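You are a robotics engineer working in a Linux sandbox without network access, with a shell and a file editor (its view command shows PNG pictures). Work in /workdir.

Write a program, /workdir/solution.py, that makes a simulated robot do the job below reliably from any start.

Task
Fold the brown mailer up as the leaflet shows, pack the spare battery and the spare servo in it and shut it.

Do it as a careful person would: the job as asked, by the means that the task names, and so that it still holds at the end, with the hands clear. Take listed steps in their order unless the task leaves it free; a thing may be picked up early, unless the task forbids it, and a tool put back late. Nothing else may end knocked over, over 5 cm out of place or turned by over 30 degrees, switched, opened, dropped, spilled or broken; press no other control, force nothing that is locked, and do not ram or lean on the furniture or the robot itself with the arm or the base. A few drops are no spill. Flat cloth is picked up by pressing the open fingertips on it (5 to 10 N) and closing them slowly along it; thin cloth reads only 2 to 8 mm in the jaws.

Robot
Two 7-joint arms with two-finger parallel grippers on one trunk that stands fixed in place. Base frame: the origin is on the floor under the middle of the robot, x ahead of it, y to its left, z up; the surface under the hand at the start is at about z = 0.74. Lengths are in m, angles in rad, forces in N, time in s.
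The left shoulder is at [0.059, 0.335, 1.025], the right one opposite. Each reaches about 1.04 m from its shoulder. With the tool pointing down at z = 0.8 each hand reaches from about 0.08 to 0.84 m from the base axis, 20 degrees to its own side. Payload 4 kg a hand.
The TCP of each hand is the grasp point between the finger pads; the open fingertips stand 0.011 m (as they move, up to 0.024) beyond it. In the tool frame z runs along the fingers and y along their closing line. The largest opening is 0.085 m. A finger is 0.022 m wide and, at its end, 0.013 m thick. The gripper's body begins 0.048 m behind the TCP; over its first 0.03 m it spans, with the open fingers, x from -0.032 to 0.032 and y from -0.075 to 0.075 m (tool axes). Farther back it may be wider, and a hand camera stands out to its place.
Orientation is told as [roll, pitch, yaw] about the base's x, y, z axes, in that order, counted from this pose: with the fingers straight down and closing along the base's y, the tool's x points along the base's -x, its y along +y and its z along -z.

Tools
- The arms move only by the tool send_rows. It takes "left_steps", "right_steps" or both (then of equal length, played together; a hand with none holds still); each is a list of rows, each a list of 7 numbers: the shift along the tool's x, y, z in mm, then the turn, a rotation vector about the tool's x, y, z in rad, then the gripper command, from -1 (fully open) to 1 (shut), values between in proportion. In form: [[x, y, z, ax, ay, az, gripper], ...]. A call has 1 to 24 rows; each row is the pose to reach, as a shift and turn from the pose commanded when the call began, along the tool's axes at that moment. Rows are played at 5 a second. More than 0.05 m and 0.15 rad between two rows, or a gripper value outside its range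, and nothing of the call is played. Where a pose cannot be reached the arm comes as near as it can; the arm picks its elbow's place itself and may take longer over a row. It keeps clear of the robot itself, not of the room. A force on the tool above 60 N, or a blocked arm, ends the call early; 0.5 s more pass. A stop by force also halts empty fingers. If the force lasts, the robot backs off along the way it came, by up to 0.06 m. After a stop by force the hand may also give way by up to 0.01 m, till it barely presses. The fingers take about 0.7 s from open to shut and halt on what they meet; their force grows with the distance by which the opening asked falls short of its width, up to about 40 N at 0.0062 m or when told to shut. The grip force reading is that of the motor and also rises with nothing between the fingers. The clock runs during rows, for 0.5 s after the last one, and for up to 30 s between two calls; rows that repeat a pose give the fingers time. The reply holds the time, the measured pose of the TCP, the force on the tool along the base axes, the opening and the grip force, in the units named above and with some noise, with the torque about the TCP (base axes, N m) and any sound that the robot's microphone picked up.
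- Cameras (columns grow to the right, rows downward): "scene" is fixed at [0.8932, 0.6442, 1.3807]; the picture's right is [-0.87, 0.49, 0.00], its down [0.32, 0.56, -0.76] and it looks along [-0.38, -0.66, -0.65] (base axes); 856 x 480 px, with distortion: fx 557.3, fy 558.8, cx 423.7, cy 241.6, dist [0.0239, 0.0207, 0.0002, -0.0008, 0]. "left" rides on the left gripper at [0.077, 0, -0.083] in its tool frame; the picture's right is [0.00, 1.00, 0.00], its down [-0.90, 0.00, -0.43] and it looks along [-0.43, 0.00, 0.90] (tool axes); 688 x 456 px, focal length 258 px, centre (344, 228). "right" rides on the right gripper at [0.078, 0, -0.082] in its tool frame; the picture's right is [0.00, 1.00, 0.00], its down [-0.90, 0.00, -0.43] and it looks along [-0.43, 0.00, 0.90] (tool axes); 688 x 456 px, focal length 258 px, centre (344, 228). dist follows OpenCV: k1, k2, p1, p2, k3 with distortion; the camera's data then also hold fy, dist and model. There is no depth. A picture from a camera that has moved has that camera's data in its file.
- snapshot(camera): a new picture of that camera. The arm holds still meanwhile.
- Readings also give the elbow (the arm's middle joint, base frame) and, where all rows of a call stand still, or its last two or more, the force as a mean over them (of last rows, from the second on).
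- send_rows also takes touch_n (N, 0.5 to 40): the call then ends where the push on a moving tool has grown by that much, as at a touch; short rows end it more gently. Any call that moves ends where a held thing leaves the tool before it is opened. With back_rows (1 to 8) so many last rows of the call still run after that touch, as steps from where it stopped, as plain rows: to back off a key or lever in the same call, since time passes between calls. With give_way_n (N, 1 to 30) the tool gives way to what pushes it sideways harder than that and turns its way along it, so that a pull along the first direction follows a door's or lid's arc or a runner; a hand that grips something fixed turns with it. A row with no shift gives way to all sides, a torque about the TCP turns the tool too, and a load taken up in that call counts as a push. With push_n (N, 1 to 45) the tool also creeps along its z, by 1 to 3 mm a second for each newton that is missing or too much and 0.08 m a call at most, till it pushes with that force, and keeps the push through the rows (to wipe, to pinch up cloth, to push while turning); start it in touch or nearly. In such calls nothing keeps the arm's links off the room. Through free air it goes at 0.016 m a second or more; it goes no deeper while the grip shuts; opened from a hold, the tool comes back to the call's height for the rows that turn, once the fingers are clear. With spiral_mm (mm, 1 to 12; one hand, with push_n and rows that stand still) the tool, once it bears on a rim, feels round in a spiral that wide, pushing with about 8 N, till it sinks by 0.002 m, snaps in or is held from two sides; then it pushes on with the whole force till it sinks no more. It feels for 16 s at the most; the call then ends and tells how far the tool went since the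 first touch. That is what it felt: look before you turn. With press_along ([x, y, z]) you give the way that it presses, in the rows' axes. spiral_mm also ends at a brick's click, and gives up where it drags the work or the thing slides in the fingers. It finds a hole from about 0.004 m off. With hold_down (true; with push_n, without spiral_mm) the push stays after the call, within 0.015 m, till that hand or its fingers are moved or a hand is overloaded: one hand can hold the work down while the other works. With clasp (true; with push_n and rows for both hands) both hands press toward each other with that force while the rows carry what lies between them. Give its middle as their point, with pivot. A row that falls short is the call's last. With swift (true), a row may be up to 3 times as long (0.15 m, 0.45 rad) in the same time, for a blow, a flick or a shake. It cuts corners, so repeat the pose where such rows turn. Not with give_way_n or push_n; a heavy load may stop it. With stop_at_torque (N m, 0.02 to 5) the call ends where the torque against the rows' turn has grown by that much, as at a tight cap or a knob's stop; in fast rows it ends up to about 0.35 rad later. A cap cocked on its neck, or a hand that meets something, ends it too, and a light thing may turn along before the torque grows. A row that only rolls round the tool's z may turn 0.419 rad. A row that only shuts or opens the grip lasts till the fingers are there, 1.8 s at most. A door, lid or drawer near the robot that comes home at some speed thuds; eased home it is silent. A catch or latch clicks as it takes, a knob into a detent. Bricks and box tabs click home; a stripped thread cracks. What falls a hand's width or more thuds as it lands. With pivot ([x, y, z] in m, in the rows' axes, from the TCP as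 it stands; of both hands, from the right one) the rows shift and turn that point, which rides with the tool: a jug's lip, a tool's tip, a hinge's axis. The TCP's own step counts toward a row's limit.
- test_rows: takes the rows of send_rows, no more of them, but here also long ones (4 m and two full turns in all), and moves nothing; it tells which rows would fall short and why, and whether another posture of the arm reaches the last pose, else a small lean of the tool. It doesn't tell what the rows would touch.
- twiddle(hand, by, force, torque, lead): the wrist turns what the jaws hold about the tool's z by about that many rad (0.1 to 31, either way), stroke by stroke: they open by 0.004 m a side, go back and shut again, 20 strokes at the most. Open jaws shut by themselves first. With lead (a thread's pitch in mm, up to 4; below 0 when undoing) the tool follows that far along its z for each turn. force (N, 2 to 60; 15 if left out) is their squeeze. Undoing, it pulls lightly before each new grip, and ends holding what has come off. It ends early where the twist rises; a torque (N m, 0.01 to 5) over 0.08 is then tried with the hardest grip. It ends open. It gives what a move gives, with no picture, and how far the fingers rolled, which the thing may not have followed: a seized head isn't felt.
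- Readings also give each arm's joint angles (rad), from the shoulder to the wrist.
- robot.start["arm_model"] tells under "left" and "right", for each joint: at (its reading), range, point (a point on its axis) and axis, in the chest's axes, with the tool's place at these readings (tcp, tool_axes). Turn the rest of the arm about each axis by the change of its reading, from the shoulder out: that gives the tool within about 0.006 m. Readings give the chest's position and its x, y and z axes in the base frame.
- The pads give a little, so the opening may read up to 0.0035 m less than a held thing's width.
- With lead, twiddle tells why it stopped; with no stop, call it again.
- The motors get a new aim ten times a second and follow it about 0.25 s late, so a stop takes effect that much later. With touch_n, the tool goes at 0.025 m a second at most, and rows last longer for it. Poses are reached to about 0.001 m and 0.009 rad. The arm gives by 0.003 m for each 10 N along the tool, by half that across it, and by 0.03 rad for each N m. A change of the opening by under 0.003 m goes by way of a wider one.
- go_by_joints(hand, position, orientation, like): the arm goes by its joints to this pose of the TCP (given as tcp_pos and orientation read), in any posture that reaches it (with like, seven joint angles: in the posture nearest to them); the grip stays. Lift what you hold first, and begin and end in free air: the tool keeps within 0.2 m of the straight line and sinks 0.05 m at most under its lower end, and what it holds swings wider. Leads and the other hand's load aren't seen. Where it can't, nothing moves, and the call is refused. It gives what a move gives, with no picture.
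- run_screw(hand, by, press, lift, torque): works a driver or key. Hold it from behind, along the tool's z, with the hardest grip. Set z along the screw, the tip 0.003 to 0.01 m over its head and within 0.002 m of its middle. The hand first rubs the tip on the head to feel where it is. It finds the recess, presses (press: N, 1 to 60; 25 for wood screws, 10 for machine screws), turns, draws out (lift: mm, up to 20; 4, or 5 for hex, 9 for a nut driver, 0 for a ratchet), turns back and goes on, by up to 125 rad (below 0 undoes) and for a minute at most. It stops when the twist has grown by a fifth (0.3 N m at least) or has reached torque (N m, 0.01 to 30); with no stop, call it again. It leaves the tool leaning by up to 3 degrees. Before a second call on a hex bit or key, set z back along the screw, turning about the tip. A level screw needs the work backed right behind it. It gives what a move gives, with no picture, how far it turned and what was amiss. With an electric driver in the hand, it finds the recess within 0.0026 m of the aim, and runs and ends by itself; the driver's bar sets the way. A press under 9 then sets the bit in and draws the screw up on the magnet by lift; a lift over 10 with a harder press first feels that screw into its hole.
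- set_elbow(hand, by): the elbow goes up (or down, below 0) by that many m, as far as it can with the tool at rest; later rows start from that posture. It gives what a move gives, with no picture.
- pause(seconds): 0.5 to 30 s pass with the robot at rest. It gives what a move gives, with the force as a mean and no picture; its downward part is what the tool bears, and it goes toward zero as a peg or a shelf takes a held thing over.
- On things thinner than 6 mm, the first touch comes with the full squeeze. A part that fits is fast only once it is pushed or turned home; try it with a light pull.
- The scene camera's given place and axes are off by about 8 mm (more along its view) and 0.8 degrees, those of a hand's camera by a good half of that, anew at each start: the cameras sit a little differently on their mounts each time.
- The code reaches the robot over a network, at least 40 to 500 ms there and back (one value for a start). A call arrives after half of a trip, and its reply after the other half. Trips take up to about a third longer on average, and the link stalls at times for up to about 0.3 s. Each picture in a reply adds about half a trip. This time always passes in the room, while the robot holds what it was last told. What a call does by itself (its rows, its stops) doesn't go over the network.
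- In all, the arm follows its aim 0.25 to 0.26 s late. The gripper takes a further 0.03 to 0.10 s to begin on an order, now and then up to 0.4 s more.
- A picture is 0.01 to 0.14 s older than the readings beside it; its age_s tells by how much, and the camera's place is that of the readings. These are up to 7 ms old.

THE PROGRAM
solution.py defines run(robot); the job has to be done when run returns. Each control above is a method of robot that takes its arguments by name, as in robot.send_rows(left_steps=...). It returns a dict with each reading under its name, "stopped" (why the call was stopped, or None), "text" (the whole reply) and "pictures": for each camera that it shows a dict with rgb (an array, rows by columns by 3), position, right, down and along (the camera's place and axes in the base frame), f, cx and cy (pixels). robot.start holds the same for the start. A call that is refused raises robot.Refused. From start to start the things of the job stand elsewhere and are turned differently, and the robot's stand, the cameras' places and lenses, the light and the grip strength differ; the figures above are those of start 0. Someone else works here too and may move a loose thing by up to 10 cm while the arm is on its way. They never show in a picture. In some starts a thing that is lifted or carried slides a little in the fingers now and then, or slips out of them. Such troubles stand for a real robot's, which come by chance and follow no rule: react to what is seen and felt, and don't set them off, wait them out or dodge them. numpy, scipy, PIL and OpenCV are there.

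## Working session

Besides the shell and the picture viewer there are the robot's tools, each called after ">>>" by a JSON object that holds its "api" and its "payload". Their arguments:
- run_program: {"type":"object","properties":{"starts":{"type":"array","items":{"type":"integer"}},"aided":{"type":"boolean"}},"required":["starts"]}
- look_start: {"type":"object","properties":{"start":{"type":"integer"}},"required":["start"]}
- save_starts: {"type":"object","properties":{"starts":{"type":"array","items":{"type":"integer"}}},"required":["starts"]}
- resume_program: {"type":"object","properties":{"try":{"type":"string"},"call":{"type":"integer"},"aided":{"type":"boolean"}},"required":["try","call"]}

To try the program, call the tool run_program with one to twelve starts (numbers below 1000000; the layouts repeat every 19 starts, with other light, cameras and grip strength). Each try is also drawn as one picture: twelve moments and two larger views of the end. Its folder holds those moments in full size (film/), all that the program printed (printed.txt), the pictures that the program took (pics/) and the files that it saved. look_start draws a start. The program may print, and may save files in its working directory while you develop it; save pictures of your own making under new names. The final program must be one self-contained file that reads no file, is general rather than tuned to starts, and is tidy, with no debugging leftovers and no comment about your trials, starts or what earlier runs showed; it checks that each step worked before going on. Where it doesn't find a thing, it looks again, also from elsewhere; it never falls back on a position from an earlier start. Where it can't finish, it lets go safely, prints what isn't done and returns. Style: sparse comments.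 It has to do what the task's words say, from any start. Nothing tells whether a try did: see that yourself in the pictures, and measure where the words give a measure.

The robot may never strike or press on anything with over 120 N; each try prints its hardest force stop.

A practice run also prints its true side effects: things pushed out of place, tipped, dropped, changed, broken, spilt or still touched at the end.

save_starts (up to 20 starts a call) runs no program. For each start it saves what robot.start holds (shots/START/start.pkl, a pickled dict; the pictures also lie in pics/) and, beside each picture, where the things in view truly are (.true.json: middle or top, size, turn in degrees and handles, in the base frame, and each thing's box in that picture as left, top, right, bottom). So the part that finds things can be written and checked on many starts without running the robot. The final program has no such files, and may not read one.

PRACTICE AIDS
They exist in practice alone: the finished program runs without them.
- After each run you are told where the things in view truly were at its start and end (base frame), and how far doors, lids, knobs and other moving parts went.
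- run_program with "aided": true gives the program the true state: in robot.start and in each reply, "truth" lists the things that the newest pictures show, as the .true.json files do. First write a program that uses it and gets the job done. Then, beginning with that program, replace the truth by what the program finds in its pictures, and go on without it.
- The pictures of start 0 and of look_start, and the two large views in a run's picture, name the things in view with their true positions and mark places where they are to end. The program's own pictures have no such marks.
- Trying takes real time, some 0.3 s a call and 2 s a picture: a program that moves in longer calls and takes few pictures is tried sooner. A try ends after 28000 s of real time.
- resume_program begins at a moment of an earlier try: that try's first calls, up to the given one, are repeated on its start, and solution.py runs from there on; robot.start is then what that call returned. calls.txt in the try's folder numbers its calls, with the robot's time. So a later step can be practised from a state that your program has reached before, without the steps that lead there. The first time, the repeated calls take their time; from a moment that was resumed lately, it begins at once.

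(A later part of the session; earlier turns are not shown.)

```bash
cd /workdir; cat src/e_table.py src/f_poses.py src/g_bench.py
```

```text
class Table:
    """A map of the table top: how far each place is from its edge and from what stands on it."""
    CELL = 4

    def __init__(self, views, frame, items):
        self.grid = table_grid(frame.origin[2], self.CELL)
        covered = self.mask([frame.to_base(BLANK.filling({}))]) | self.grown(self.mask([[p] for p in items]), 44)
        covered = self.grown(covered, 12)
        known = self.grown(covered, 16) & ~covered
        maps = [(view.side, *view.from_above(self.grid)) for view in views]
        patches = []
        for side in SIDES:
            tones = [(np.log(blur(rgb, .9) + 10) @ TINTS, shown) for s, rgb, shown in maps if s == side]
            usual = np.median(np.vstack([tone[known & shown] for tone, shown in tones]), 0)
            for tone, shown in tones:
                steep = np.sqrt((np.array(np.gradient(tone, axis=(0, 1))) ** 2).sum((0, 3)))
                even = shown & (steep < .07) & (abs(tone - usual) < (1.5, .55, .3)).all(2)
                patches.append(cv2.connectedComponents(self.grown(even, -8).astype('u1'))[1])
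        free = known.copy()
        for _, patch in itertools.product(range(2), patches):
            met = np.bincount(patch[free], minlength=patch.max() + 1) > 25
            free |= met[patch] & (patch > 0)
        free &= ~known | np.any(patches, 0)
        top = np.zeros(free.shape, 'u1')
        cv2.fillConvexPoly(top, cv2.convexHull(cv2.findNonZero(self.grown(self.grown(free, -12), 26).astype('u1'))), 1)
        free = self.grown(self.grown(free | covered, 34), -20)
        self.inside = self.distance(top > 0) - self.distance(top == 0)
        self.clear = self.distance(free | (self.inside < 12))

    def cells(self, points):
        return (np.asarray(points)[..., :2] - self.grid[0, 0, :2]) / self.CELL

    def at(self, field, points):
        i, j = np.moveaxis(np.clip(np.round(self.cells(points)).astype(int), 0, np.array(field.shape) - 1), -1, 0)
        return field[i, j]

    def mask(self, clouds):
        mask = np.zeros(self.grid.shape[:2], bool)
        for points in clouds:
            i, j = np.clip(np.round(self.cells(points)).astype(int), 0, np.array(mask.shape) - 1).T
            mask[i, j] = True
        return mask

    def distance(self, mask):
        return cv2.distanceTransform(mask.astype('u1'), cv2.DIST_L2, 5) * self.CELL

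    def grown(self, mask, by):
        return self.distance(~mask) <= by if by > 0 else self.distance(mask) > -by

    def lack(self, field, origins, points, margin):
        """By how much the worst of the points, set off from each origin, misses the margin."""
        return np.maximum(margin - self.at(field, origins[..., None, :] + points), 0).max(-1)

    def crowding(self, pose):
        """How much of the hand is over or close to something that stands on the table."""
        points = hand_points(pose)
        return np.maximum(15 - self.at(self.clear, points[points[:, 2] < self.grid[0, 0, 2] + 290]), 0).sum() / 100

    def work_places(self, arms):
        """Where to lay the blank for raising its front and back, and where for all the rest."""
        z, R = self.grid[0, 0, 2], rot(Z, -90)
        origins = np.array([(x, y, z) for x in range(315, 600, 5) for y in range(-180, 220, 10)])

        def both(*points):
            return np.array([(s * x, y, 0) for x, y in points for s in SIDES]) @ R.T

        def with_tuck_hand(s):
            return (self.lack(self.inside, origins, V(s * 28, -98.5, 0)[None] @ R.T, 10)
                    + self.lack(self.inside, origins, V(-s * 160, 0, 0)[None] @ R.T, 30)
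                    + np.maximum(arms.stretch(s, origins + R @ V(0, 265, 24)) - 690, 0))

        rim = BLANK.points[::3]
        first = (np.where(origins[:, 1] < 0, with_tuck_hand(RIGHT), with_tuck_hand(LEFT))
                 + self.lack(self.inside, origins, both((78, -46)), 10)
                 + self.lack(self.clear, origins, np.vstack([rim @ R.T, both((15, 264))]), 8)
                 + np.linalg.norm((origins - V(335, 20, z)) * (.03, .06, 0), axis=1))
        second = (self.lack(self.inside, origins, both((200, -26)), 8)
                  + self.lack(self.clear, origins, np.vstack([rim[rim[:, 1] < 100] @ R.T, both((230, 0))]), 12)
                  + np.linalg.norm((origins - V(450, 10, z)) * .06, axis=1))
        third = (self.lack(self.inside, origins, both((80, -50)), 20) + self.lack(self.clear, origins, both((110, 100)), 12)
                 + np.linalg.norm((origins - V(440, 10, z)) * .06, axis=1))
        return [Frame(*origins[cost.argmin(), :2], -90, z) for cost in (first, second, third)]

    def route(self, start, goal, points):
        """Frames from start to goal that turn the blank where there is most room."""
        pivot, turn = V(0, 60, 0), wrap(goal.yaw - start.yaw)
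        a, b = start.to_base(pivot), goal.to_base(pivot)
        vias = (a + b) / 2 + np.array([(x, y, 0) for x in range(-150, 151, 15) for y in range(-150, 151, 15)])

        def along(via, k):
            share = np.interp(k, [0, .2, .8, 1], [0, 0, 1, 1]) if abs(turn) > 20 else k
            middle = via + (a - via) * max(0, 1 - k / .3) + (b - via) * max(0, k / .3 - 7 / 3)
            return middle, start.yaw + turn * share

        cost = .1 * (np.linalg.norm(vias - a, axis=1) ** 2 + np.linalg.norm(vias - b, axis=1) ** 2) ** .5
        for k in np.linspace(0, 1, 21):
            middle, yaw = along(vias, k)
            turned = (points - pivot) @ rot(Z, yaw).T
            cost += (self.lack(self.clear, middle, turned, 10) + self.lack(self.inside, middle, np.zeros((1, 3)), 100)
                     + np.maximum(170 - middle[:, 0] - turned[:, 0].min(), 0) / 2)
        frames = [start]
        for k in np.linspace(0, 1, 400):
            middle, yaw = along(vias[cost.argmin()], k)
            frame = Frame(*(middle - rot(Z, yaw) @ pivot)[:2], yaw, a[2])
            if frame.apart(frames[-1]) > 6:
                frames.append(frame)
        return frames + [goal]

    def parking(self, taken, item, others, arms, s):
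        """A place for the item that is clear of the area taken."""
        places = self.grid + V(0, 0, 12)
        stretch = arms.stretch(s, places)
        margins = [self.inside - 40, self.clear - 65, self.distance(~taken) - 55, 670 - stretch, stretch - 290,
                   places[..., 0] - 230, 90 - s * places[..., 1], *[np.linalg.norm(places - p, axis=2) - 85 for p in others]]
        cost = np.maximum(-np.array(margins), 0).sum(0) + .03 * np.linalg.norm(places - item, axis=2)
        cost += .2 * np.maximum(120 - self.clear, 0)
        return places[np.unravel_index(cost.argmin(), cost.shape)]


TINTS = np.array([[1 / 3, 1 / 3, 1 / 3], [2.5, 0, -2.5], [-1.25, 2.5, -1.25]]).T


def swung(out, a, up=Z):
    return out * cosd(a) + up * sind(a)


def bulge(R, direction, points=TIP):
    return float((points @ R.T @ direction).max())


def against(hinge, out, a, length, inset, R):
    """Shut fingers on the outer side of a flap at angle a, their end `inset` from its free edge."""
    along, normal, axis = swung(out, a), swung(out, a - 90), np.cross(out, Z)
    edge, finger = hinge + length * along + 1.5 * normal, unit(R[:, 2] - axis * (R[:, 2] @ axis))
    if finger @ normal > 0:
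        aside = np.cross(axis, finger)
        return put(edge + inset * finger + aside * bulge(R, -aside), R)
    return put(edge - inset * along + normal * bulge(R, -normal), R)


def under(hinge, out, a, length, R):
    return against(hinge, out, a, length, np.interp(a, [0, 45, 70], [10, 12, 15]), R)


def ear_pose(s, end, wall, a):
    """Shut fingers on the outer face of the ear of the front (end -1) or back (end 1) wall."""
    keys = EAR_HAND[end]
    R = hand(*[np.interp(a, keys[0], values) for values in keys[1:]], s)
    wall += np.interp(a, [0, 20, 70, 120], [0, 4, 4, 0 if end < 0 else -8])
    inward = swung(end * Y, wall + 90)
    normal = swung(s * X, a - 90, inward)
    spot = V(s * 75, end * 46.5, 1.5) + 25 * swung(end * Y, wall) + 28 * swung(s * X, a, inward)
    return put(spot + normal * (1.5 + bulge(R, -normal, np.vstack([TIP, TIP - 12 * Z]))), R)


def ear_view(s):
    return put((s * 150, -80, 110), hand(270, 20, -5, s))


def ear_grip(s, back, gap, away=0):
    turn = rot(X, back - 90)
    R = turn @ hand(270, 0, -20, s)
    return opened(put(V(s * 75, 46.5, 1.5) + turn @ V(0, -19, 27) - R[:, 2] * away, R), gap)


def side_pose(s, outer, top, inner, inset, lean):
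    """Shut fingers on the outer face of the inner wall."""
    hinge = V(s * 78.3, 0, 1.5) + 53 * swung(s * X, outer) + 6.9 * swung(s * X, outer + top)
    pose = against(hinge, s * X, outer + top + inner, 50.8, inset, hand(270, lean, -10, s))
    return shifted(pose, 0, 0, max(0, .5 + bulge(pose[1], -Z) - pose[0][2] - 24 * pose[1][2, 2]))


def iron_pose(s, top, lean, force):
    """The fingertips' end on the ridge over the top strip, pressing with that force."""
    normal = swung(s * X, 90 - lean)
    ridge = V(s * 78.3, 0, 54.5) + 6.9 * swung(s * X, 90 + top) + 3 * normal
    return put(ridge - force * normal * V(.8, 0, .4), hand(270, lean, -8, s))


def straddle(s, outer, height, lean, gap):
    """The open hand over a side wall, the end of its outer pad on the outer wall."""
    R, gap = hand(270, lean, -10, s), 4 * round(gap / 4)
    spot = V(s * 78.3, 0, 1.5) + height * swung(s * X, outer) + 1.5 * swung(s * X, outer - 90)
    return put(spot, R, gap, (0, np.sign(R[0, 1]) * s * gap / 2))


def lid_axes(back, lid):
    return V(0, 46.5, 1.5) + 53.1 * swung(Y, back), swung(Y, back + lid), swung(Y, back + lid + 90)


def wing_pose(s, back, lid, a):
    """One finger of the open hand on a wing, the other behind the lid."""
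    hinge, along, inward = lid_axes(back, lid)
    R = rot(X, back - 90) @ hand(0, 68, 0, s)
    finger, normal = np.sign(R[:, 1] @ inward), swung(s * X, a - 90, inward)
    spot = hinge + 50 * along + s * 67.3 * X + 31 * swung(s * X, a, inward)
    spot += normal * (1.5 + bulge(R, -normal, FINGER * (1, finger, 1)))
    gap = 4 * round((44 if a < 85 else (spot - hinge) @ inward - 1.5 + np.interp(a, [85, 110], [12, 0])) / 4)
    return put(spot, R, gap, (0, finger * (gap / 2 + 3)))


def tuck_grip(back, lid, tuck, gap, away=0):
    hinge, along, inward = lid_axes(back, lid)
    R = rot(X, back + lid + tuck - 90) @ hand(0, 72)
    return opened(put(hinge + 89.5 * along + 32 * X + 28 * swung(along, tuck, inward) - R[:, 2] * away, R), gap)


def corner_pose(back, slope, inset, tilt, gap):
    """The open hand over the corner of lid and tuck, the end of its rear pad on the lid."""
    hinge, along, inward = lid_axes(back, slope - back)
    R, gap = rot(X, tilt) @ hand(180, 20), 4 * round(gap / 4)
    return put(hinge + (89.5 - inset) * along - 1.5 * inward + 32 * X, R, gap, (-11, np.sign(R[1, 1]) * gap / 2))


def corner_key(slope, tuck):
    """The numbers for corner_pose at which the front pad bends the tuck to this angle."""
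    span = -25 * X - 1.5 * Z - 28 * swung(X, tuck) - 1.5 * swung(X, tuck - 90)
    return slope, 25, wrap(slope + np.degrees(np.arctan2(span[2], span[0]))), norm(span)


FINGER = np.array([(s * x, y, z) for x, y, z in ((11, -3, 0), (11, 3.5, 0), (7.5, 10, -6)) for s in SIDES])
# Ear angles, and the hand's heading and leans at each.
EAR_HAND = {1: ([0, 40, 80, 120, 160], [178, 145, 105, 90, 90], [47, 45, 35, 30, 28], [-3, -14, -24, -25, -25]),
            -1: ([0, 60, 160], [270, 270, 270], [20, 20, 12], [-5, -8, -6])}


class Bench:
    """The two hands, and what their cameras last told about the table, the mailer and the items."""

    def __init__(self, robot):
        self.arms = Arms(robot)
        self.mount = {s: np.zeros(6) for s in SIDES}
        self.z, self.frame, self.table, self.carried = 740., None, None, None
        self.angles, self.doubt, self.items, self.packed, self.holding = {}, {}, {}, {}, {}

    def view(self, s):
        picture = self.arms.call('snapshot', camera=NAME[s])['pictures'][NAME[s]]
        return View(picture, s, self.mount[s], [self.arms.pose(k) for k in SIDES])

    def views_from(self, x, y, apart, height, heading):
        self.arms.reach({s: (V(x, y - s * apart, self.z + height), hand(s * heading), 85) for s in SIDES})
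        return [self.view(s) for s in SIDES]

    def survey(self):
        """Finds the flat blank and the items, maps the table and corrects the cameras' mounts."""
        views = self.views_from(430, 30, 150, 350, 180) + self.views_from(510, 60, 170, 300, 0)
        frame, score = find_blank(views, self.z)
        check(score > .15, 'the flat mailer was not found')
        x, y, _ = frame.to_base((0, 50, 0))
        views += self.views_from(max(x, 400), y, 120, 200, -90)
        self.frame = fit(views, frame, {}, {}, spans=(14, 14, 8, 5, 3, 3), calibrate=True)[0]
        check(min(fit([view], self.frame, {}, {}, spans=(2,))[2] for view in views[-2:]) > .6, 'the mailer has moved')
        s = self.nearer_hand(self.frame.origin)
        self.arms.reach({s: put(self.frame.to_base((0, 30, 25)), hand(-s * 90)), -s: shifted(self.arms.aim[-s], 0, s * 80, 0)})
        check(self.arms.play({s: [shifted(self.arms.aim[s], 0, 0, -45)]}, step=2, touch_n=3), 'the table was not felt')
        self.arms.wait(.5)
        self.z = self.arms.tip(s)[2] - 3
        self.arms.lift(s)
        self.frame = fit(views, Frame(*self.frame.origin[:2], self.frame.yaw, self.z), {}, {}, calibrate=True)[0]
        self.confirm()
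        self.find_items(views)
        self.table = Table(views, self.frame, list(self.items.values()))

    def find_items(self, views):
        for item in ITEMS.keys() - self.packed.keys():
            spot = find_item(views, item, self.frame)
            if spot is None:
                spot = find_item(views + self.views_from(400, 0, 220, 350, 90), item, self.frame)
            check(spot is not None, f'the {item} was not found')
            self.items[item] = spot

    def overview(self, unsure=()):
        """Looks at the mailer from high above."""
        self.let_go()
        x, y, _ = self.frame.origin
        self.rise(230)
        views = self.views_from(np.clip(x + 40, 430, 520), np.clip(y, -60, 100), 150, 290, 0)
        self.locate(views, dict(unsure))
        return views

    def inspect(self, *sides, unsure):
        """Looks at the upper parts of the box from the front and the side."""
        self.reach({s: put((s * 165, -80, 190), hand(0, 45, 0, s), 85) for s in sides})
        self.look(unsure=unsure)

    def look(self, *sides, unsure=()):
        self.locate([self.view(s) for s in sides or SIDES], dict(unsure))

    def locate(self, views, unsure):
        """Updates the frame and the angles. `unsure` gives the ranges of the creases that may be anywhere."""
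        known = ~BLANK.beyond(unsure)
        spread = {name: 5 for name, a in self.angles.items() if a and name[0] != 'top'}
        frame, angles, share = fit(views, self.frame, self.angles, spread, known)
        if share < (.5 if self.holding else .8) or frame.apart(self.frame) > 8:
            again = fit(views, search(views, self.frame, self.angles, known), self.angles, spread, known)
            frame, angles, share = again if again[2] > share + .07 else (frame, angles, share)
        check(share > .3, 'the mailer is not in sight')
        for k, (name, (low, high)) in enumerate(unsure.items()):
            panels = BLANK.beyond([name]) & ~BLANK.beyond(list(unsure)[k + 1:])
            angles[name] = max(sweep(low, high, 2), key=lambda a: sum(
                view.support(frame, {**angles, name: a}, panels) for view in views))
            spread[name] = 3
        if unsure:
            frame, angles, _ = fit(views, frame, angles, spread, spans=(6, 4, 3))
        self.frame, self.angles = frame, angles

    def angle(self, *names):
        return [self.angles.get(name, 0) for name in names]

    def room_at(self, pose):
        """How far the hand keeps from the card, at this pose in the room and on its way down to it."""
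        card = self.frame.to_base(BLANK.filling(self.angles))
        return min(clearance(shifted(pose, *-pose[1][:, 2] * d), card[card[:, 2] > self.z + 8]) for d in (0, 40, 80, 120))

    def nearer_hand(self, point):
        return min(SIDES, key=lambda s: norm(point - self.arms.shoulder[s]))

    def reach(self, goals, top=0):
        self.arms.reach({s: self.frame.pose(pose) for s, pose in goals.items()}, self.z + top)

    def arrive(self, goals, top=0):
        """Brings the hands to poses at the mailer and makes sure that it is still there."""
        self.reach(goals, top)
        self.confirm()

    def confirm(self):
        before = self.frame
        self.look()
        check(self.frame.apart(before) < 20, 'the mailer has moved')

    def move(self, s, poses, step=25):
        stopped = self.arms.play({s: [self.frame.pose(pose) for pose in poses]}, step)
        check(not stopped, f'the {NAME[s]} hand was stopped ({stopped})')

    def nudge(self, s, *by):
        self.arms.play({s: [shifted(self.arms.aim[s], *self.frame.R @ V(*by))]})

    def rise(self, height):
        low = [s for s in SIDES if self.arms.tip(s)[2] < self.z + height - 5]
        if low:
            self.arms.play({s: [shifted(self.arms.aim[s], 0, 0, self.z + height - self.arms.tip(s)[2])] for s in low}, 40)

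    def let_go(self, *sides, by=70):
        for s in sides or SIDES:
            if s in self.holding:
                self.arms.lift(s, by=by, gap=self.holding.pop(s))

    def hold_flat(self, s, spot, R, force, bias, other, top):
        """Presses the blank on the table, leaning against the push that is to come."""
        pose = put((*spot, bulge(R, -Z) + 5), R)
        self.arrive({s: shifted(pose, 0, 0, 35), -s: other}, top)
        self.holding[s] = None
        self.move(s, [shifted(pose, 0, 0, 12), shifted(pose, 0, 0, 3), pose])
        self.arms.bear(s, force)
        if any(bias):
            self.arms.bear(s, force, .8 * (self.frame.R @ V(*bias, 0) + self.arms.force(s) * (1, 1, 0)))

    def hold_front(self, s, other, place):
        """Pinches the front wall, takes the mailer to its place by it and presses it down."""
        def pinch(z, gap):
            return opened(put((s * 42, -46.5 - 40 * cosd(self.angles['front']), z), hand(0, 20, 0, s)), gap)

        if s in self.holding:
            return self.arrive({-s: other})
        self.let_go(-s)
        self.arrive({s: pinch(85, 26), -s: shifted(other, -s * 40, 0, 30)}, 150)
        self.holding[s] = 26
        self.move(s, [pinch(75, 26), pinch(35, 26), pinch(35, 26), pinch(35, 0), pinch(35, 0)])
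        check(self.arms.gap(s) < 8, 'the front wall was not pinched')
        if self.frame.apart(place) > 20:
            self.frame = place
            self.reach({-s: shifted(other, -s * 40, 0, 80)})
            self.move(s, [pinch(35, 0)] * 2, 10)
        self.arms.bear(s, 12)
        self.arrive({-s: other})

    def hold_rim(self, s, other):
        """Presses on top of a side wall."""
        def rim(above):
            return put((s * 79.8, -15, 58.5 + above), hand(0, 15, -20, s), 0, (-4, 0))

        if s in self.holding:
            return self.arrive({-s: other})
        self.let_go(-s)
        self.arrive({s: rim(25), -s: other}, 150)
        self.holding[s] = None
        self.move(s, [rim(6), rim(2)])
        self.arms.bear(s, 35)
        self.look()
```

```bash
cd /workdir; cat src/h_job.py
```

```text
class Job(Bench):
    def lay_out(self):
        self.survey()
        self.places = self.table.work_places(self.arms)

    def sight(self, item):
        """Looks at the item from near by. Returns the hand, and the best pose for it with the item's offset from it."""
        spot = self.items[item]
        s, near = self.nearer_hand(spot), bool(self.angles) and norm(spot - self.frame.to_base((0, 50, 0))) < 240
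        heading = 180 - s * 80
        hovers = [put(spot + (200 if near else 110) * Z - 45 * hand(a)[:, 0], hand(a), 70) for a in heading + s * V(0, 50, -50, 100)]
        self.arms.reach({s: min(hovers, key=self.table.crowding), -s: self.arms.rest(-s)}, self.z + (230 if self.angles else 35))
        found = find_grip(self.view(s), item, spot)
        check(found, f'the {item} has moved')
        ways = sorted([found, (found[0].moved(0, 0, 180), -found[1])], key=lambda way: abs(wrap(way[0].yaw - 90 - heading)))
        ways = [(grip.pose(opened(put((0, 0, 5.5), hand(-90, lean, -8)), ITEMS[item].width + 22)), offset)
                for lean in (0, 12, -12) for grip, offset in ways]
        self.items[item] = found[0].to_base((0, found[1], 12))
        return s, *min(ways, key=lambda way: max(self.table.crowding(way[0]), 1) + near * max(8 - self.room_at(way[0]), 0))

    def pick(self, s, item, pose):
        self.arms.reach({s: shifted(pose, *-120 * pose[1][:, 2])})
        self.holding[s] = pose[2]
        check(not self.arms.play({s: [shifted(pose, *-22 * pose[1][:, 2])]}), f'the hand met something over the {item}')
        check(not self.arms.play({s: [pose]}, step=5, touch_n=5), f'a finger came down on the {item}')
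        self.arms.play({s: [opened(pose, gap) for gap in (pose[2] - 16, pose[2] - 22, 0, 0)]})
        check(self.arms.gap(s) > 10, f'the {item} was not gripped')
        self.carried = s, item, self.arms.aim[s]
        self.arms.play({s: [shifted(self.arms.aim[s], *-d * pose[1][:, 2]) for d in (5, 25)]})

    def put_down(self, s, item, pose):
        """Lowers the held item till it rests, opens a little and draws back."""
        self.arms.play({s: [shifted(pose, 0, 0, 14)]})
        self.carried = None
        check(self.arms.gap(s) > 10, f'the {item} slipped out')
        self.holding[s] = gap = self.arms.gap(s) + 10
        self.arms.play({s: [shifted(pose, 0, 0, -1)]}, step=3, touch_n=4)
        free = opened(self.arms.aim[s], gap)
        self.arms.play({s: [free] * 3 + [shifted(free, *-free[1][:, 2] * d) for d in (6, 20, 75)]})
        del self.holding[s]

    def set_down(self, s, item, pose):
        self.arms.reach({s: shifted(pose, 0, 0, 25)}, self.z + (254 if self.angles else 60))
        self.put_down(s, item, pose)

    def clear_way(self, taken):
        """Sets aside an item that lies in the area taken, if there is one."""
        room = self.table.distance(~taken)
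        for item, spot in self.items.items():
            if self.table.at(room, spot) < 38:
                others = [p for other, p in self.items.items() if other != item]
                place = self.table.parking(taken, spot, others, self.arms, self.nearer_hand(spot))
                if self.table.at(room, place) < self.table.at(room, spot) + 12:
                    continue
                s, pose, _ = self.sight(item)
                self.pick(s, item, pose)
                turns = [rot(Z, a) for a in (0, 45, -45, 90, -90, 135, -135, 180)]
                poses = [(place + R @ (pose[0] - self.items[item]), R @ pose[1], 0) for R in turns]
                self.set_down(s, item, min(poses, key=self.table.crowding))
                return True
        return False

    def herd(self, stage):
        """Clasps the blank between two fingertips and slides it to the place for this stage."""
        goal, filling = self.places[stage], BLANK.filling({}, 8)
        near_half = np.vstack([filling[filling[:, 1] < 100], [(s * x, y, 0) for s in SIDES for x, y in FINGER_ROOM]])
        outline = near_half if stage else np.vstack([filling, [(-140, 68, 0), (140, 68, 0), (0, 265, 0), (0, -125, 0)]])
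        for _ in range(9):
            self.find_items(self.overview())
            route = self.table.route(self.frame, goal, outline)
            later = [] if stage else self.table.route(goal, self.places[1], near_half)
            taken = self.table.mask([f.to_base(outline) for f in route] + [f.to_base(near_half) for f in later])
            if self.clear_way(self.table.grown(taken, 6)):
                continue
            if self.frame.apart(goal) < 8:
                return
            route, clasp = max((self.clasp(route, ends) for ends in CLASPS[stage]), key=lambda c: len(c[0]))
            check(len(route) > 1, 'the mailer is out of reach')
            before = self.frame
            self.arrive({s: clasp(s, 9, 45) for s in SIDES}, 80 + 70 * stage)
            close = [(7, 15), (7, 4), (7, .3), (3, .3), (0, .3), (-2, .3), (-2, .3)]
            stopped = self.arms.play({s: [self.frame.pose(clasp(s, *k)) for k in close]
                                      + [f.pose(clasp(s, -2, .3)) for f in route[1:] + route[-1:]] for s in SIDES})
            if stopped:
                self.arms.lift(*SIDES)
                self.frame = before
                raise Failed('the hands were stopped while sliding the mailer: ' + stopped)
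            self.frame = route[-1]
            self.arms.play({s: [self.frame.pose(clasp(s, *k)) for k in ((0, .3), (4, 1), (6, 10), (6, 90))] for s in SIDES})
            self.look()
            if self.frame.apart(goal) < 8:
                return
        raise Failed('the mailer did not get to its place')

    def clasp(self, route, ends):
        """As much of the route as the hands can follow at these two edges, and their poses there."""
        ends = sorted((V(*end, 0) for end in ends), key=lambda end: self.frame.to_base(end)[1])
        spot, out = dict(zip(SIDES, ends)), dict(zip(SIDES, (unit(ends[0] - ends[1]), unit(ends[1] - ends[0]))))

        def within_reach(frame):
            tips = {s: frame.to_base(spot[s] + 11 * out[s] + 24 * Z) for s in SIDES}
            return (frame.R @ out[LEFT])[1] > cosd(58) and all(
                250 < self.arms.stretch(s, tip) < 715 and tip[0] > 190 for s, tip in tips.items())

        route = list(itertools.takewhile(within_reach, route))

        def pose(s, play, z):
            middle = route[len(route) // 2]
            bearing = middle.R.T @ (middle.to_base(spot[s]) - self.arms.shoulder[s])
            camera = out[s] * np.sign(out[s] @ bearing)
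            return put(spot[s] + (11 + play) * out[s] + z * Z, hand(np.degrees(np.arctan2(camera[1], camera[0]))))

        return route, pose

    def pry(self, s, hinge, out, length, R, overlap, limit):
        """Lifts a flat flap by friction on its cut edge, so that it stays a little bent."""
        def pose(a, radius, z):
            return put(V(*hinge, z) + radius * swung(out, a) + 11 * out, R)

        self.reach({s: pose(0, length + 5, 14)})
        push = [(5, 4), (5, .5), (2, 0), (0, -1), (-3, -2), (-.7 * overlap, -3), (-overlap, -3.5), (-overlap, -3.5)]
        self.move(s, [pose(0, length + d, z) for d, z in push])
        self.move(s, [pose(a, length - overlap, min(a, 30) / 10 - 3.5) for a in (2, 4, 6, *sweep(9, limit, 4), limit)])
        away = pose(limit - 5, length + 10, 0)
        self.move(s, [pose(limit, length - overlap / 2, 0), pose(limit, length + 2, 0), away, shifted(away, *20 * out + 25 * Z)])

    def first_hand(self):
        return LEFT if self.places[0].origin[1] < 0 else RIGHT

    def raise_front(self):
        s, R, hinge = self.first_hand(), hand(90), V(0, -46.5, 1.5)
        self.doubt = {'front': (0, 100)} if self.angles else {}
        if self.frame.apart(self.places[0]) > 20:
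            self.herd(0)
        self.hold_flat(-s, (-s * 28, 28), hand(135, -20, 26, s), 35, (0, -5), put((-s * 28, -125, 70), R), 120)
        self.look(unsure=self.doubt)
        self.doubt = {'front': (0, 100)}
        if self.angle('front')[0] < 14:
            self.pry(s, (-s * 28, -46.5), -Y, 52, R, 9, 55)
            self.look(unsure={'front': (0, 46)})
            check(self.angles['front'] > 12, 'the front wall did not lift')
        arc = [under(hinge + s * 36 * X, -Y, a, 52, R) for a in sweep(self.angles['front'], 150, 10)]
        self.move(s, [shifted(arc[0], 0, y, z) for y, z in ((-22, 10), (-20, 0), (-8, 0))] + arc + arc[-1:])
        self.arms.wait(8)
        self.move(s, [under(hinge + s * 36 * X, -Y, a, 52, R) for a in (140, 128, 116, *sweep(104, 70, 6))])
        self.arms.lift(s)
        self.let_go()
        self.angles.update({'front': 86, ('front ear', RIGHT): -10, ('front ear', LEFT): -10})
        self.look(unsure={'front': (0, 110)})
        check(self.angles['front'] > 76, 'the front wall did not stay up')

    def raise_back(self):
        s, self.doubt = -self.first_hand(), {'back': (0, 100), 'tuck': (0, 80)}
        back, tuck = self.angle('back', 'tuck')
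        if back > 50:
            return
        if back < 15 and self.frame.apart(self.places[0]) > 25:
            self.herd(0)
        if back < 15 and tuck < 35:
            self.bend_tuck(s)

        def grip(a, gap=0):
            R = hand(0, 0, -np.interp(a, [60, 135], [0, 15]), -s)
            radius = np.interp(a, [0, 30], [142.6, 144.6])
            return opened(put(V(s * 10, 46.5, 1.5) + radius * swung(Y, a) - 20.5 * R[:, 2], R), gap)

        self.hold_flat(-s, (-s * 160, 0), hand(90, 28, 0, -s), 30, (0, 0), shifted(grip(back, 56), 0, 11, 60), 140)
        self.look()
        self.holding[s] = 56
        self.move(s, [shifted(grip(back, gap), 0, y, 0) for y, gap in ((11, 56), (6, 42), (2, 28), (0, 14), (0, 0), (0, 0), (0, 0))])
        self.move(s, [grip(a) for a in sweep(back + 4, 137, 6)])
        self.arms.wait(6)
        self.move(s, [grip(a) for a in sweep(130, 80, 8)] + [grip(80, gap) for gap in (20, 40, 60, 60)] + [shifted(grip(80, 60), 0, 0, 60)])
        del self.holding[s]
        self.let_go()
        self.angles.update(back=78, lid=1, tuck=6)
        self.overview({'back': (0, 100)})
        check(self.angles['back'] > 50, 'the back wall did not stay up')

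    def bend_tuck(self, s):
        """Stands the tuck up, to give the fingers something to take the back by."""
        R, hinge = hand(-90, -5, 0, -s), V(s * 15, 189.1, 1.5)
        self.reach({s: put((s * 60, 255, 160), hand(-90))}, 150)
        self.hold_flat(-s, (-s * 25, 155), hand(-62, 15, -30, -s), 30, (0, 4), put((s * 30, 260, 120), hand(-90)), 150)
        self.look()
        if self.angle('tuck')[0] < 14:
            self.pry(s, hinge[:2], Y, 47, hand(-90), 9, 48)
            self.look(unsure={'tuck': (0, 46)})
            check(self.angles['tuck'] > 10, 'the tuck did not lift')
        arc = [under(hinge, Y, a, 47, R) for a in sweep(self.angles['tuck'], 105, 9)]
        back = [under(hinge, Y, a, 47, R) for a in sweep(95, 45, 10)]
        self.move(s, [shifted(arc[0], 0, y, z) for y, z in ((14, 10), (12, 0), (5, 0))] + arc + arc[-1:])
        self.move(s, back + [shifted(back[-1], 0, 10, z) for z in (10, 60)])
        self.look(unsure={'tuck': (0, 80)})
        self.let_go(by=100)
        check(self.angles['tuck'] > 32, 'the tuck did not stay up')

    def fold_ear(self, s, end):
        wall = 'back' if end > 0 else 'front'
        ear = wall + ' ear', s
        self.doubt = {'back': (45, 95), ear: (-30, 120)}
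        self.hold_front(-s, ear_view(s), self.places[1])

        def pose(a):
            return ear_pose(s, end, self.angles[wall], a)

        start = np.clip(self.angle(ear)[0], -25, 40)
        behind = shifted(pose(start), 0, end * 8, 0)
        self.reach({s: shifted(behind, s * 45, 0, 45)})
        self.move(s, [shifted(behind, s * 25, 0, 5), behind] + [pose(a) for a in (*sweep(start, 160, 12), 160)])
        self.arms.wait(5)
        self.move(s, [pose(a) for a in sweep(150, 80, 8)] + [shifted(pose(75), s * x, 0, z) for x, z in ((10, 0), (45, 40), (55, 70))])
        self.angles[ear] = 90
        self.look(unsure=self.doubt)
        check(self.angles[ear] > 70, f'the {NAME[s]} {ear[0]} did not stay in')

    def roll_side(self, s):
        outer, ears = ('outer', s), {(wall + ' ear', s): (40, 120) for wall in ('front', 'back')}
        self.doubt = {'back': (45, 95), outer: (0, 96), ('inner', s): (0, 100)}
        self.hold_front(-s, ear_view(s), self.places[1])
        if self.angle(outer)[0] < 30:
            self.look(unsure=ears)
            for end, a in zip((-1, 1), self.angle(*ears)):
                if a < 83:
                    self.fold_ear(s, end)
            self.raise_side(s)
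        if self.angles[outer] < 80:
            self.iron(s)
        if self.angles['back'] < 78:
            self.hold_back(-s)
        self.lock(s)

    def raise_side(self, s):
        outer, top, inner = ('outer', s), ('top', s), ('inner', s)
        self.doubt = {'back': (45, 95), outer: (0, 96), inner: (0, 100)}
        self.angles[top] = 0
        self.arms.bear(-s, 22)
        if self.angle(inner)[0] < 16:
            self.arrive({s: put((s * 205, -26, 80), hand(180, 0, 0, s))})
            self.pry(s, (s * 133, -26), s * X, 55.3, hand(180, 0, 0, s), 8, 61)
            self.look(unsure={inner: (0, 50)})
            check(self.angles[inner] > 12, f'the {NAME[s]} side did not lift')
        o, i = self.angle(outer, inner)
        keys = [(o, 0, i, 15, 15), (o + 3, 4, i + 15, 17, 17), (o + 22, 7, i + 17, 18, 20), (60, 7, i + 17, 17, 16),
                (93, 10, i + 17, 15, 12), (92, 15, 95, 14, 12)]
        path = [side_pose(s, *key) for key in keyed(keys, 7)]
        self.reach({s: shifted(path[0], s * 15, 0, 30)})
        self.move(s, [shifted(path[0], s * x, 0, 0) for x in (15, 5)] + path)
        self.arms.wait(1)
        self.move(s, [shifted(path[-1], s * x, 0, z) for x, z in ((0, 12), (5, 26), (15, 42), (35, 58), (65, 66), (95, 60))])
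        self.angles[top] = 3
        self.look(unsure={outer: (0, 80), inner: (0, 80)})
        check(self.angles[outer] > 30, f'the {NAME[s]} side did not stay up')

    def iron(self, s):
        """Creases the top strip, which is too narrow to fold along with the inner wall."""
        o, t, i = self.angle(('outer', s), ('top', s), ('inner', s))
        path = [side_pose(s, *key) for key in keyed([(o, t, i, 45, 30), (90, t + 3, i + 3, 45, 30)], 8)]
        keys = (10, 30, 5), (20, 30, 12), (35, 28, 18), (55, 20, 22), (75, 8, 26), (92, 0, 30)
        self.reach({s: shifted(path[0], s * 15, 0, 0)})
        self.move(s, path + [iron_pose(s, *key) for key in keys for _ in range(3)])
        self.arms.wait(6)
        self.move(s, [shifted(iron_pose(s, 90, 0, 0), s * x, 0, z) for x, z in ((0, 2), (4, 10), (12, 22), (20, 40), (20, 55))])
        self.angles['top', s] = 52
        self.look(unsure={'back': (45, 95)})

    def hold_back(self, s):
        """Holds the back wall upright by its ear, so that the other ear lies wholly inside the side wall."""
        self.let_go(s)
        self.arrive({s: ear_grip(s, self.angles['back'], 28, 50)})
        back = self.angles['back']
        self.holding[s] = 26
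        self.move(s, [ear_grip(s, back, gap) for gap in (28, 28, 0, 0)])
        self.move(s, [shifted(ear_grip(s, a, 0), 0, 0, -3) for a in (*sweep(back, 88, 5), 88)])
        self.angles['back'] = 88
        self.look(unsure={'back': (45, 95)})
        check(self.angles['back'] > 80, 'the back wall did not come upright')

    def lock(self, s):
        """Swings the inner wall down between the open fingers and drags its tab into the slot."""
        keys = [(45, 44, 32, 44), (70, 44, 27, 44), (91, 45, 18, 40), (91, 37, 10, 38), (91, 30, 4, 32), (91, 26, 0, 24),
                (91, 27, 0, 20), (91, 28, 0, 16), (91, 29, 0, 12), (91, 31, 0, 8), (91, 31, 0, 4)]
        path = [straddle(s, *key) for key in keyed(keys[2 * (self.angles['outer', s] > 80):], 7)]
        self.reach({s: shifted(path[0], s * 10, 0, 55)})
        self.holding[s], self.arms.heard = 30, ''
        self.move(s, [shifted(path[0], s * x, 0, z) for x, z in ((5, 25), (3, 10))] + path)
        for height in 25, 19, 13:
            if 'click' not in self.arms.heard:
                self.move(s, [straddle(s, 91, height, 0, 4)])
        self.let_go(s)
        self.angles.update({('outer', s): 90, ('top', s): 85, ('inner', s): 94})
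        self.look(unsure={('outer', s): (30, 96)})
        if self.angles['outer', s] > 80:
            seat = put((s * 74, 0, 61), hand(270, 0, -10, s))
            self.move(s, [shifted(seat, 0, 0, z) for z in (25, 12, 3, 0)])
            self.arms.bear(s, 35)
            self.arms.lift(s)
        self.let_go()
        self.angles.update({('top', s): 90, ('inner', s): 90})
        check('click' in self.arms.heard, f'the tab of the {NAME[s]} side did not click home')

    def settle(self):
        """Takes the box to the place where both hands can get at its lid."""
        if self.frame.apart(self.places[2]) > 25:
            self.hold_front(LEFT, put((170, -40, 130), hand(0, 10)), self.places[2])
            self.let_go()

    def pack(self, item):
        self.settle()
        if not self.peer_in(item):
            self.find_items(self.overview())
        if item in self.packed:
            return
        s, grasp, offset = self.sight(item)
        if self.room_at(grasp) < 4 and not self.in_box(item):
            away = self.frame.moved(*80 * unit((self.frame.origin - self.items[item])[:2]))
            self.hold_front(-s, put((s * 230, -40, 200), hand(90)), away)
            self.let_go()
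            s, grasp, offset = self.sight(item)
        check(self.room_at(grasp) > 0, f'there is no room to grip the {item}')
        self.pick(s, item, grasp)
        x, y, _ = self.frame.from_base(self.items[item])
        slot = -np.sign(sum(self.packed.values()) or s)
        pose = put((slot * 27, 8 - offset, 12.5), hand(-90, -slot * 12, -8))
        above = shifted(pose, *-70 * pose[1][:, 2])
        if y > 40:
            x = np.copysign(max(abs(x), 200), x)
            self.arms.reach({s: (self.frame.to_base((x, y, above[0][2])), *self.arms.aim[s][1:])})
        self.reach({s: shifted(above, np.clip(x, -200, 200) - above[0][0], -10, 0)})
        check(self.arms.gap(s) > 10, f'the {item} slipped out')
        self.look(-s)
        self.items[item] = self.frame.to_base((slot * 27, 8, 15))
        self.reach({s: above})
        self.put_down(s, item, self.frame.pose(pose))
        self.peer_in(item)
        check(item in self.packed, f'the {item} does not lie well in the box')

    def in_box(self, item):
        return (abs(self.frame.from_base(self.items[item])[:2]) < (78, 50)).all()

    def peer_in(self, item):
        """Whether the item is in the box. It counts as packed if it leaves room for the wings and the tuck."""
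        if not self.in_box(item):
            return False
        s = min(SIDES, key=lambda s: norm(self.arms.aim[s][0] - self.frame.origin))
        self.arms.reach({s: self.frame.pose(put((-s * 55, -15, 175), hand(0, 0, 0, s))), -s: self.arms.rest(-s)})
        self.look(-s)
        found = find_grip(self.view(s), item, self.frame.to_base((0, 0, 15)))
        if found:
            grip, offset = found
            self.items[item] = grip.to_base((0, offset, 12))
            corners = self.frame.from_base(grip.to_base([(i * 15, offset + j * 22, 0) for i in SIDES for j in SIDES]))
            if abs(corners[:, 0]).max() < 60 and corners[:, 1].min() > -32:
                self.packed[item] = corners[:, 0].mean()
        return bool(found)

    def fold_wing(self, s):
        self.doubt = {('wing', s): (0, 120)}
        self.settle()
        self.hold_rim(-s, shifted(wing_pose(s, *self.angle('back', 'lid'), 0), s * 60, 10, 20))
        back, lid = self.angle('back', 'lid')
        start, inward = wing_pose(s, back, lid, 0), lid_axes(back, lid)[2]
        keys = (back, lid, 0), (back + 1, 8, 12), (back + 1, 12, 40), (back + 1, 9, 75), (back, 4, 100), (back, 0, 130), (back, 0, 163)
        self.move(s, [shifted(start, s * 60, 10, 0), shifted(start, *s * 30 * X - 10 * inward), shifted(start, *-10 * inward)]
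                  + [wing_pose(s, *key) for key in keyed(keys, 8)])
        self.arms.wait(6)
        path = [wing_pose(s, back, 0, a) for a in (152, 140, 128, 116, 108, 101, 95, 89, 83, 77, 70)]
        self.move(s, path + [shifted(path[-1], s * 50, 0, 20)])
        self.angles['wing', s] = 95
        self.reach({s: put((s * 100, -110, 200), hand(180, 0, 0, s), 85)})
        self.look(unsure=self.doubt)
        check(self.angles['wing', s] > 84, f'the {NAME[s]} wing did not stay in')

    def fold_tuck(self):
        self.doubt = {'tuck': (0, 90)}
        self.settle()
        self.hold_rim(LEFT, tuck_grip(*self.angle('back', 'lid', 'tuck'), 40, 90))
        back, lid, tuck = self.angle('back', 'lid', 'tuck')
        self.move(RIGHT, [tuck_grip(back, lid, tuck, 40, 55)] + [tuck_grip(back, lid, tuck, gap) for gap in (40, 20, 0, 0)]
                  + [tuck_grip(back, lid, a, 0) for a in sweep(tuck, 100, 7)])
        self.arms.wait(3)
        self.move(RIGHT, [tuck_grip(back, lid, a, 0) for a in sweep(93, 62, 7)]
                  + [tuck_grip(back, lid, 55, gap) for gap in (16, 32, 32)] + [tuck_grip(back, lid, 55, 32, 90)])
        self.angles['tuck'] = 53
        self.inspect(RIGHT, unsure=self.doubt)
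        check(self.angles['tuck'] > 35, 'the tuck did not stay bent')

    def shut_lid(self):
        self.doubt = {'lid': (0, 100), 'tuck': (30, 100)}
        self.settle()
        self.hold_rim(LEFT, put((130, 0, 260), hand(180, 20), 80))
        back, lid = self.angle('back', 'lid')
        keys = [(back + lid, 15, 0, 80), (115, 20, -6, 80), (145, 25, -14, 80), (145, 25, -13, 56), corner_key(144, 75),
                corner_key(143, 95), corner_key(143, 113), corner_key(158, 113), (158, 25, 15, 48), (170, 28, 5, 52), (184, 30, 0, 56)]
        if back + lid > 115:
            keys[:2] = [(back + lid, 25, -14, 80)]
        path = [corner_pose(back, *key) for pair in zip(keys, keys[1:]) for key in keyed(pair, 6)]
        self.reach({RIGHT: shifted(path[0], 0, 8, 70)})
        self.move(RIGHT, [shifted(path[0], 0, 8, 0)] + path)
        self.arms.wait(8)
        self.move(RIGHT, [shifted(path[-1], 0, 0, z) for z in (3, 6, 9, 12, 16, 24, 40, 80)])
        self.let_go()
        self.arms.wait(3)
        self.angles.update(back=91, lid=91, tuck=88)
        self.inspect(*SIDES, unsure={'lid': (0, 94)})
        check(self.angles['back'] + self.angles['lid'] > 172, 'the lid did not stay shut')

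    def recover(self):
        """Frees both hands and finds the mailer again."""
        for s in SIDES:
            self.arms.sync(s)
        carried, self.carried = self.carried, None
        if carried and self.arms.gap(carried[0]) > 10:
            self.set_down(*carried)
        for s in SIDES:
            self.holding.setdefault(s, None)
        self.let_go()
        if self.table:
            self.overview(self.doubt)

    def stages(self):
        return [('finding the things', self.lay_out), ('the front wall', self.raise_front), ('the back wall', self.raise_back),
                ('moving the mailer back', self.herd, 1),
                *[('an ear', self.fold_ear, s, end) for s in SIDES for end in (-1, 1)],
                ('the left side', self.roll_side, LEFT), ('the right side', self.roll_side, RIGHT),
                *[('packing the ' + item, self.pack, item) for item in ITEMS],
                ('the left wing', self.fold_wing, LEFT), ('the tuck', self.fold_tuck), ('the right wing', self.fold_wing, RIGHT),
                ('shutting the lid', self.shut_lid)]

    def attempt(self, name, stage, *args):
        self.doubt = {}
        for tries in range(4):
            try:
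                if tries:
                    self.recover()
                for s in SIDES:
                    if s not in self.holding and self.arms.flipped(s):
                        self.arms.unwind(s)
                stage(*args)
                return True
            except (Failed, self.arms.robot.Refused) as trouble:
                print(f'{name}: {trouble}')
        return False


# Pairs of opposite edges to clasp: on the flat blank, and once its back stands.
CLASPS = [[((117, 68), (-117, 68)), ((28, 236), (28, -98.5))], [((189, 24), (-189, 24))]]
FINGER_ROOM = (225, -26), (215, 0), (215, 24), (150, 75), (150, -75)


def run(robot):
    job = Job(robot)
    stages = job.stages()
    while stages and job.attempt(*stages[0]):
        stages.pop(0)
    if stages:
        job.let_go()
        job.rise(230)
        print('Not done: ' + ', '.join(stage[0] for stage in stages))
    else:
        print('The mailer is folded, packed and shut.')
```

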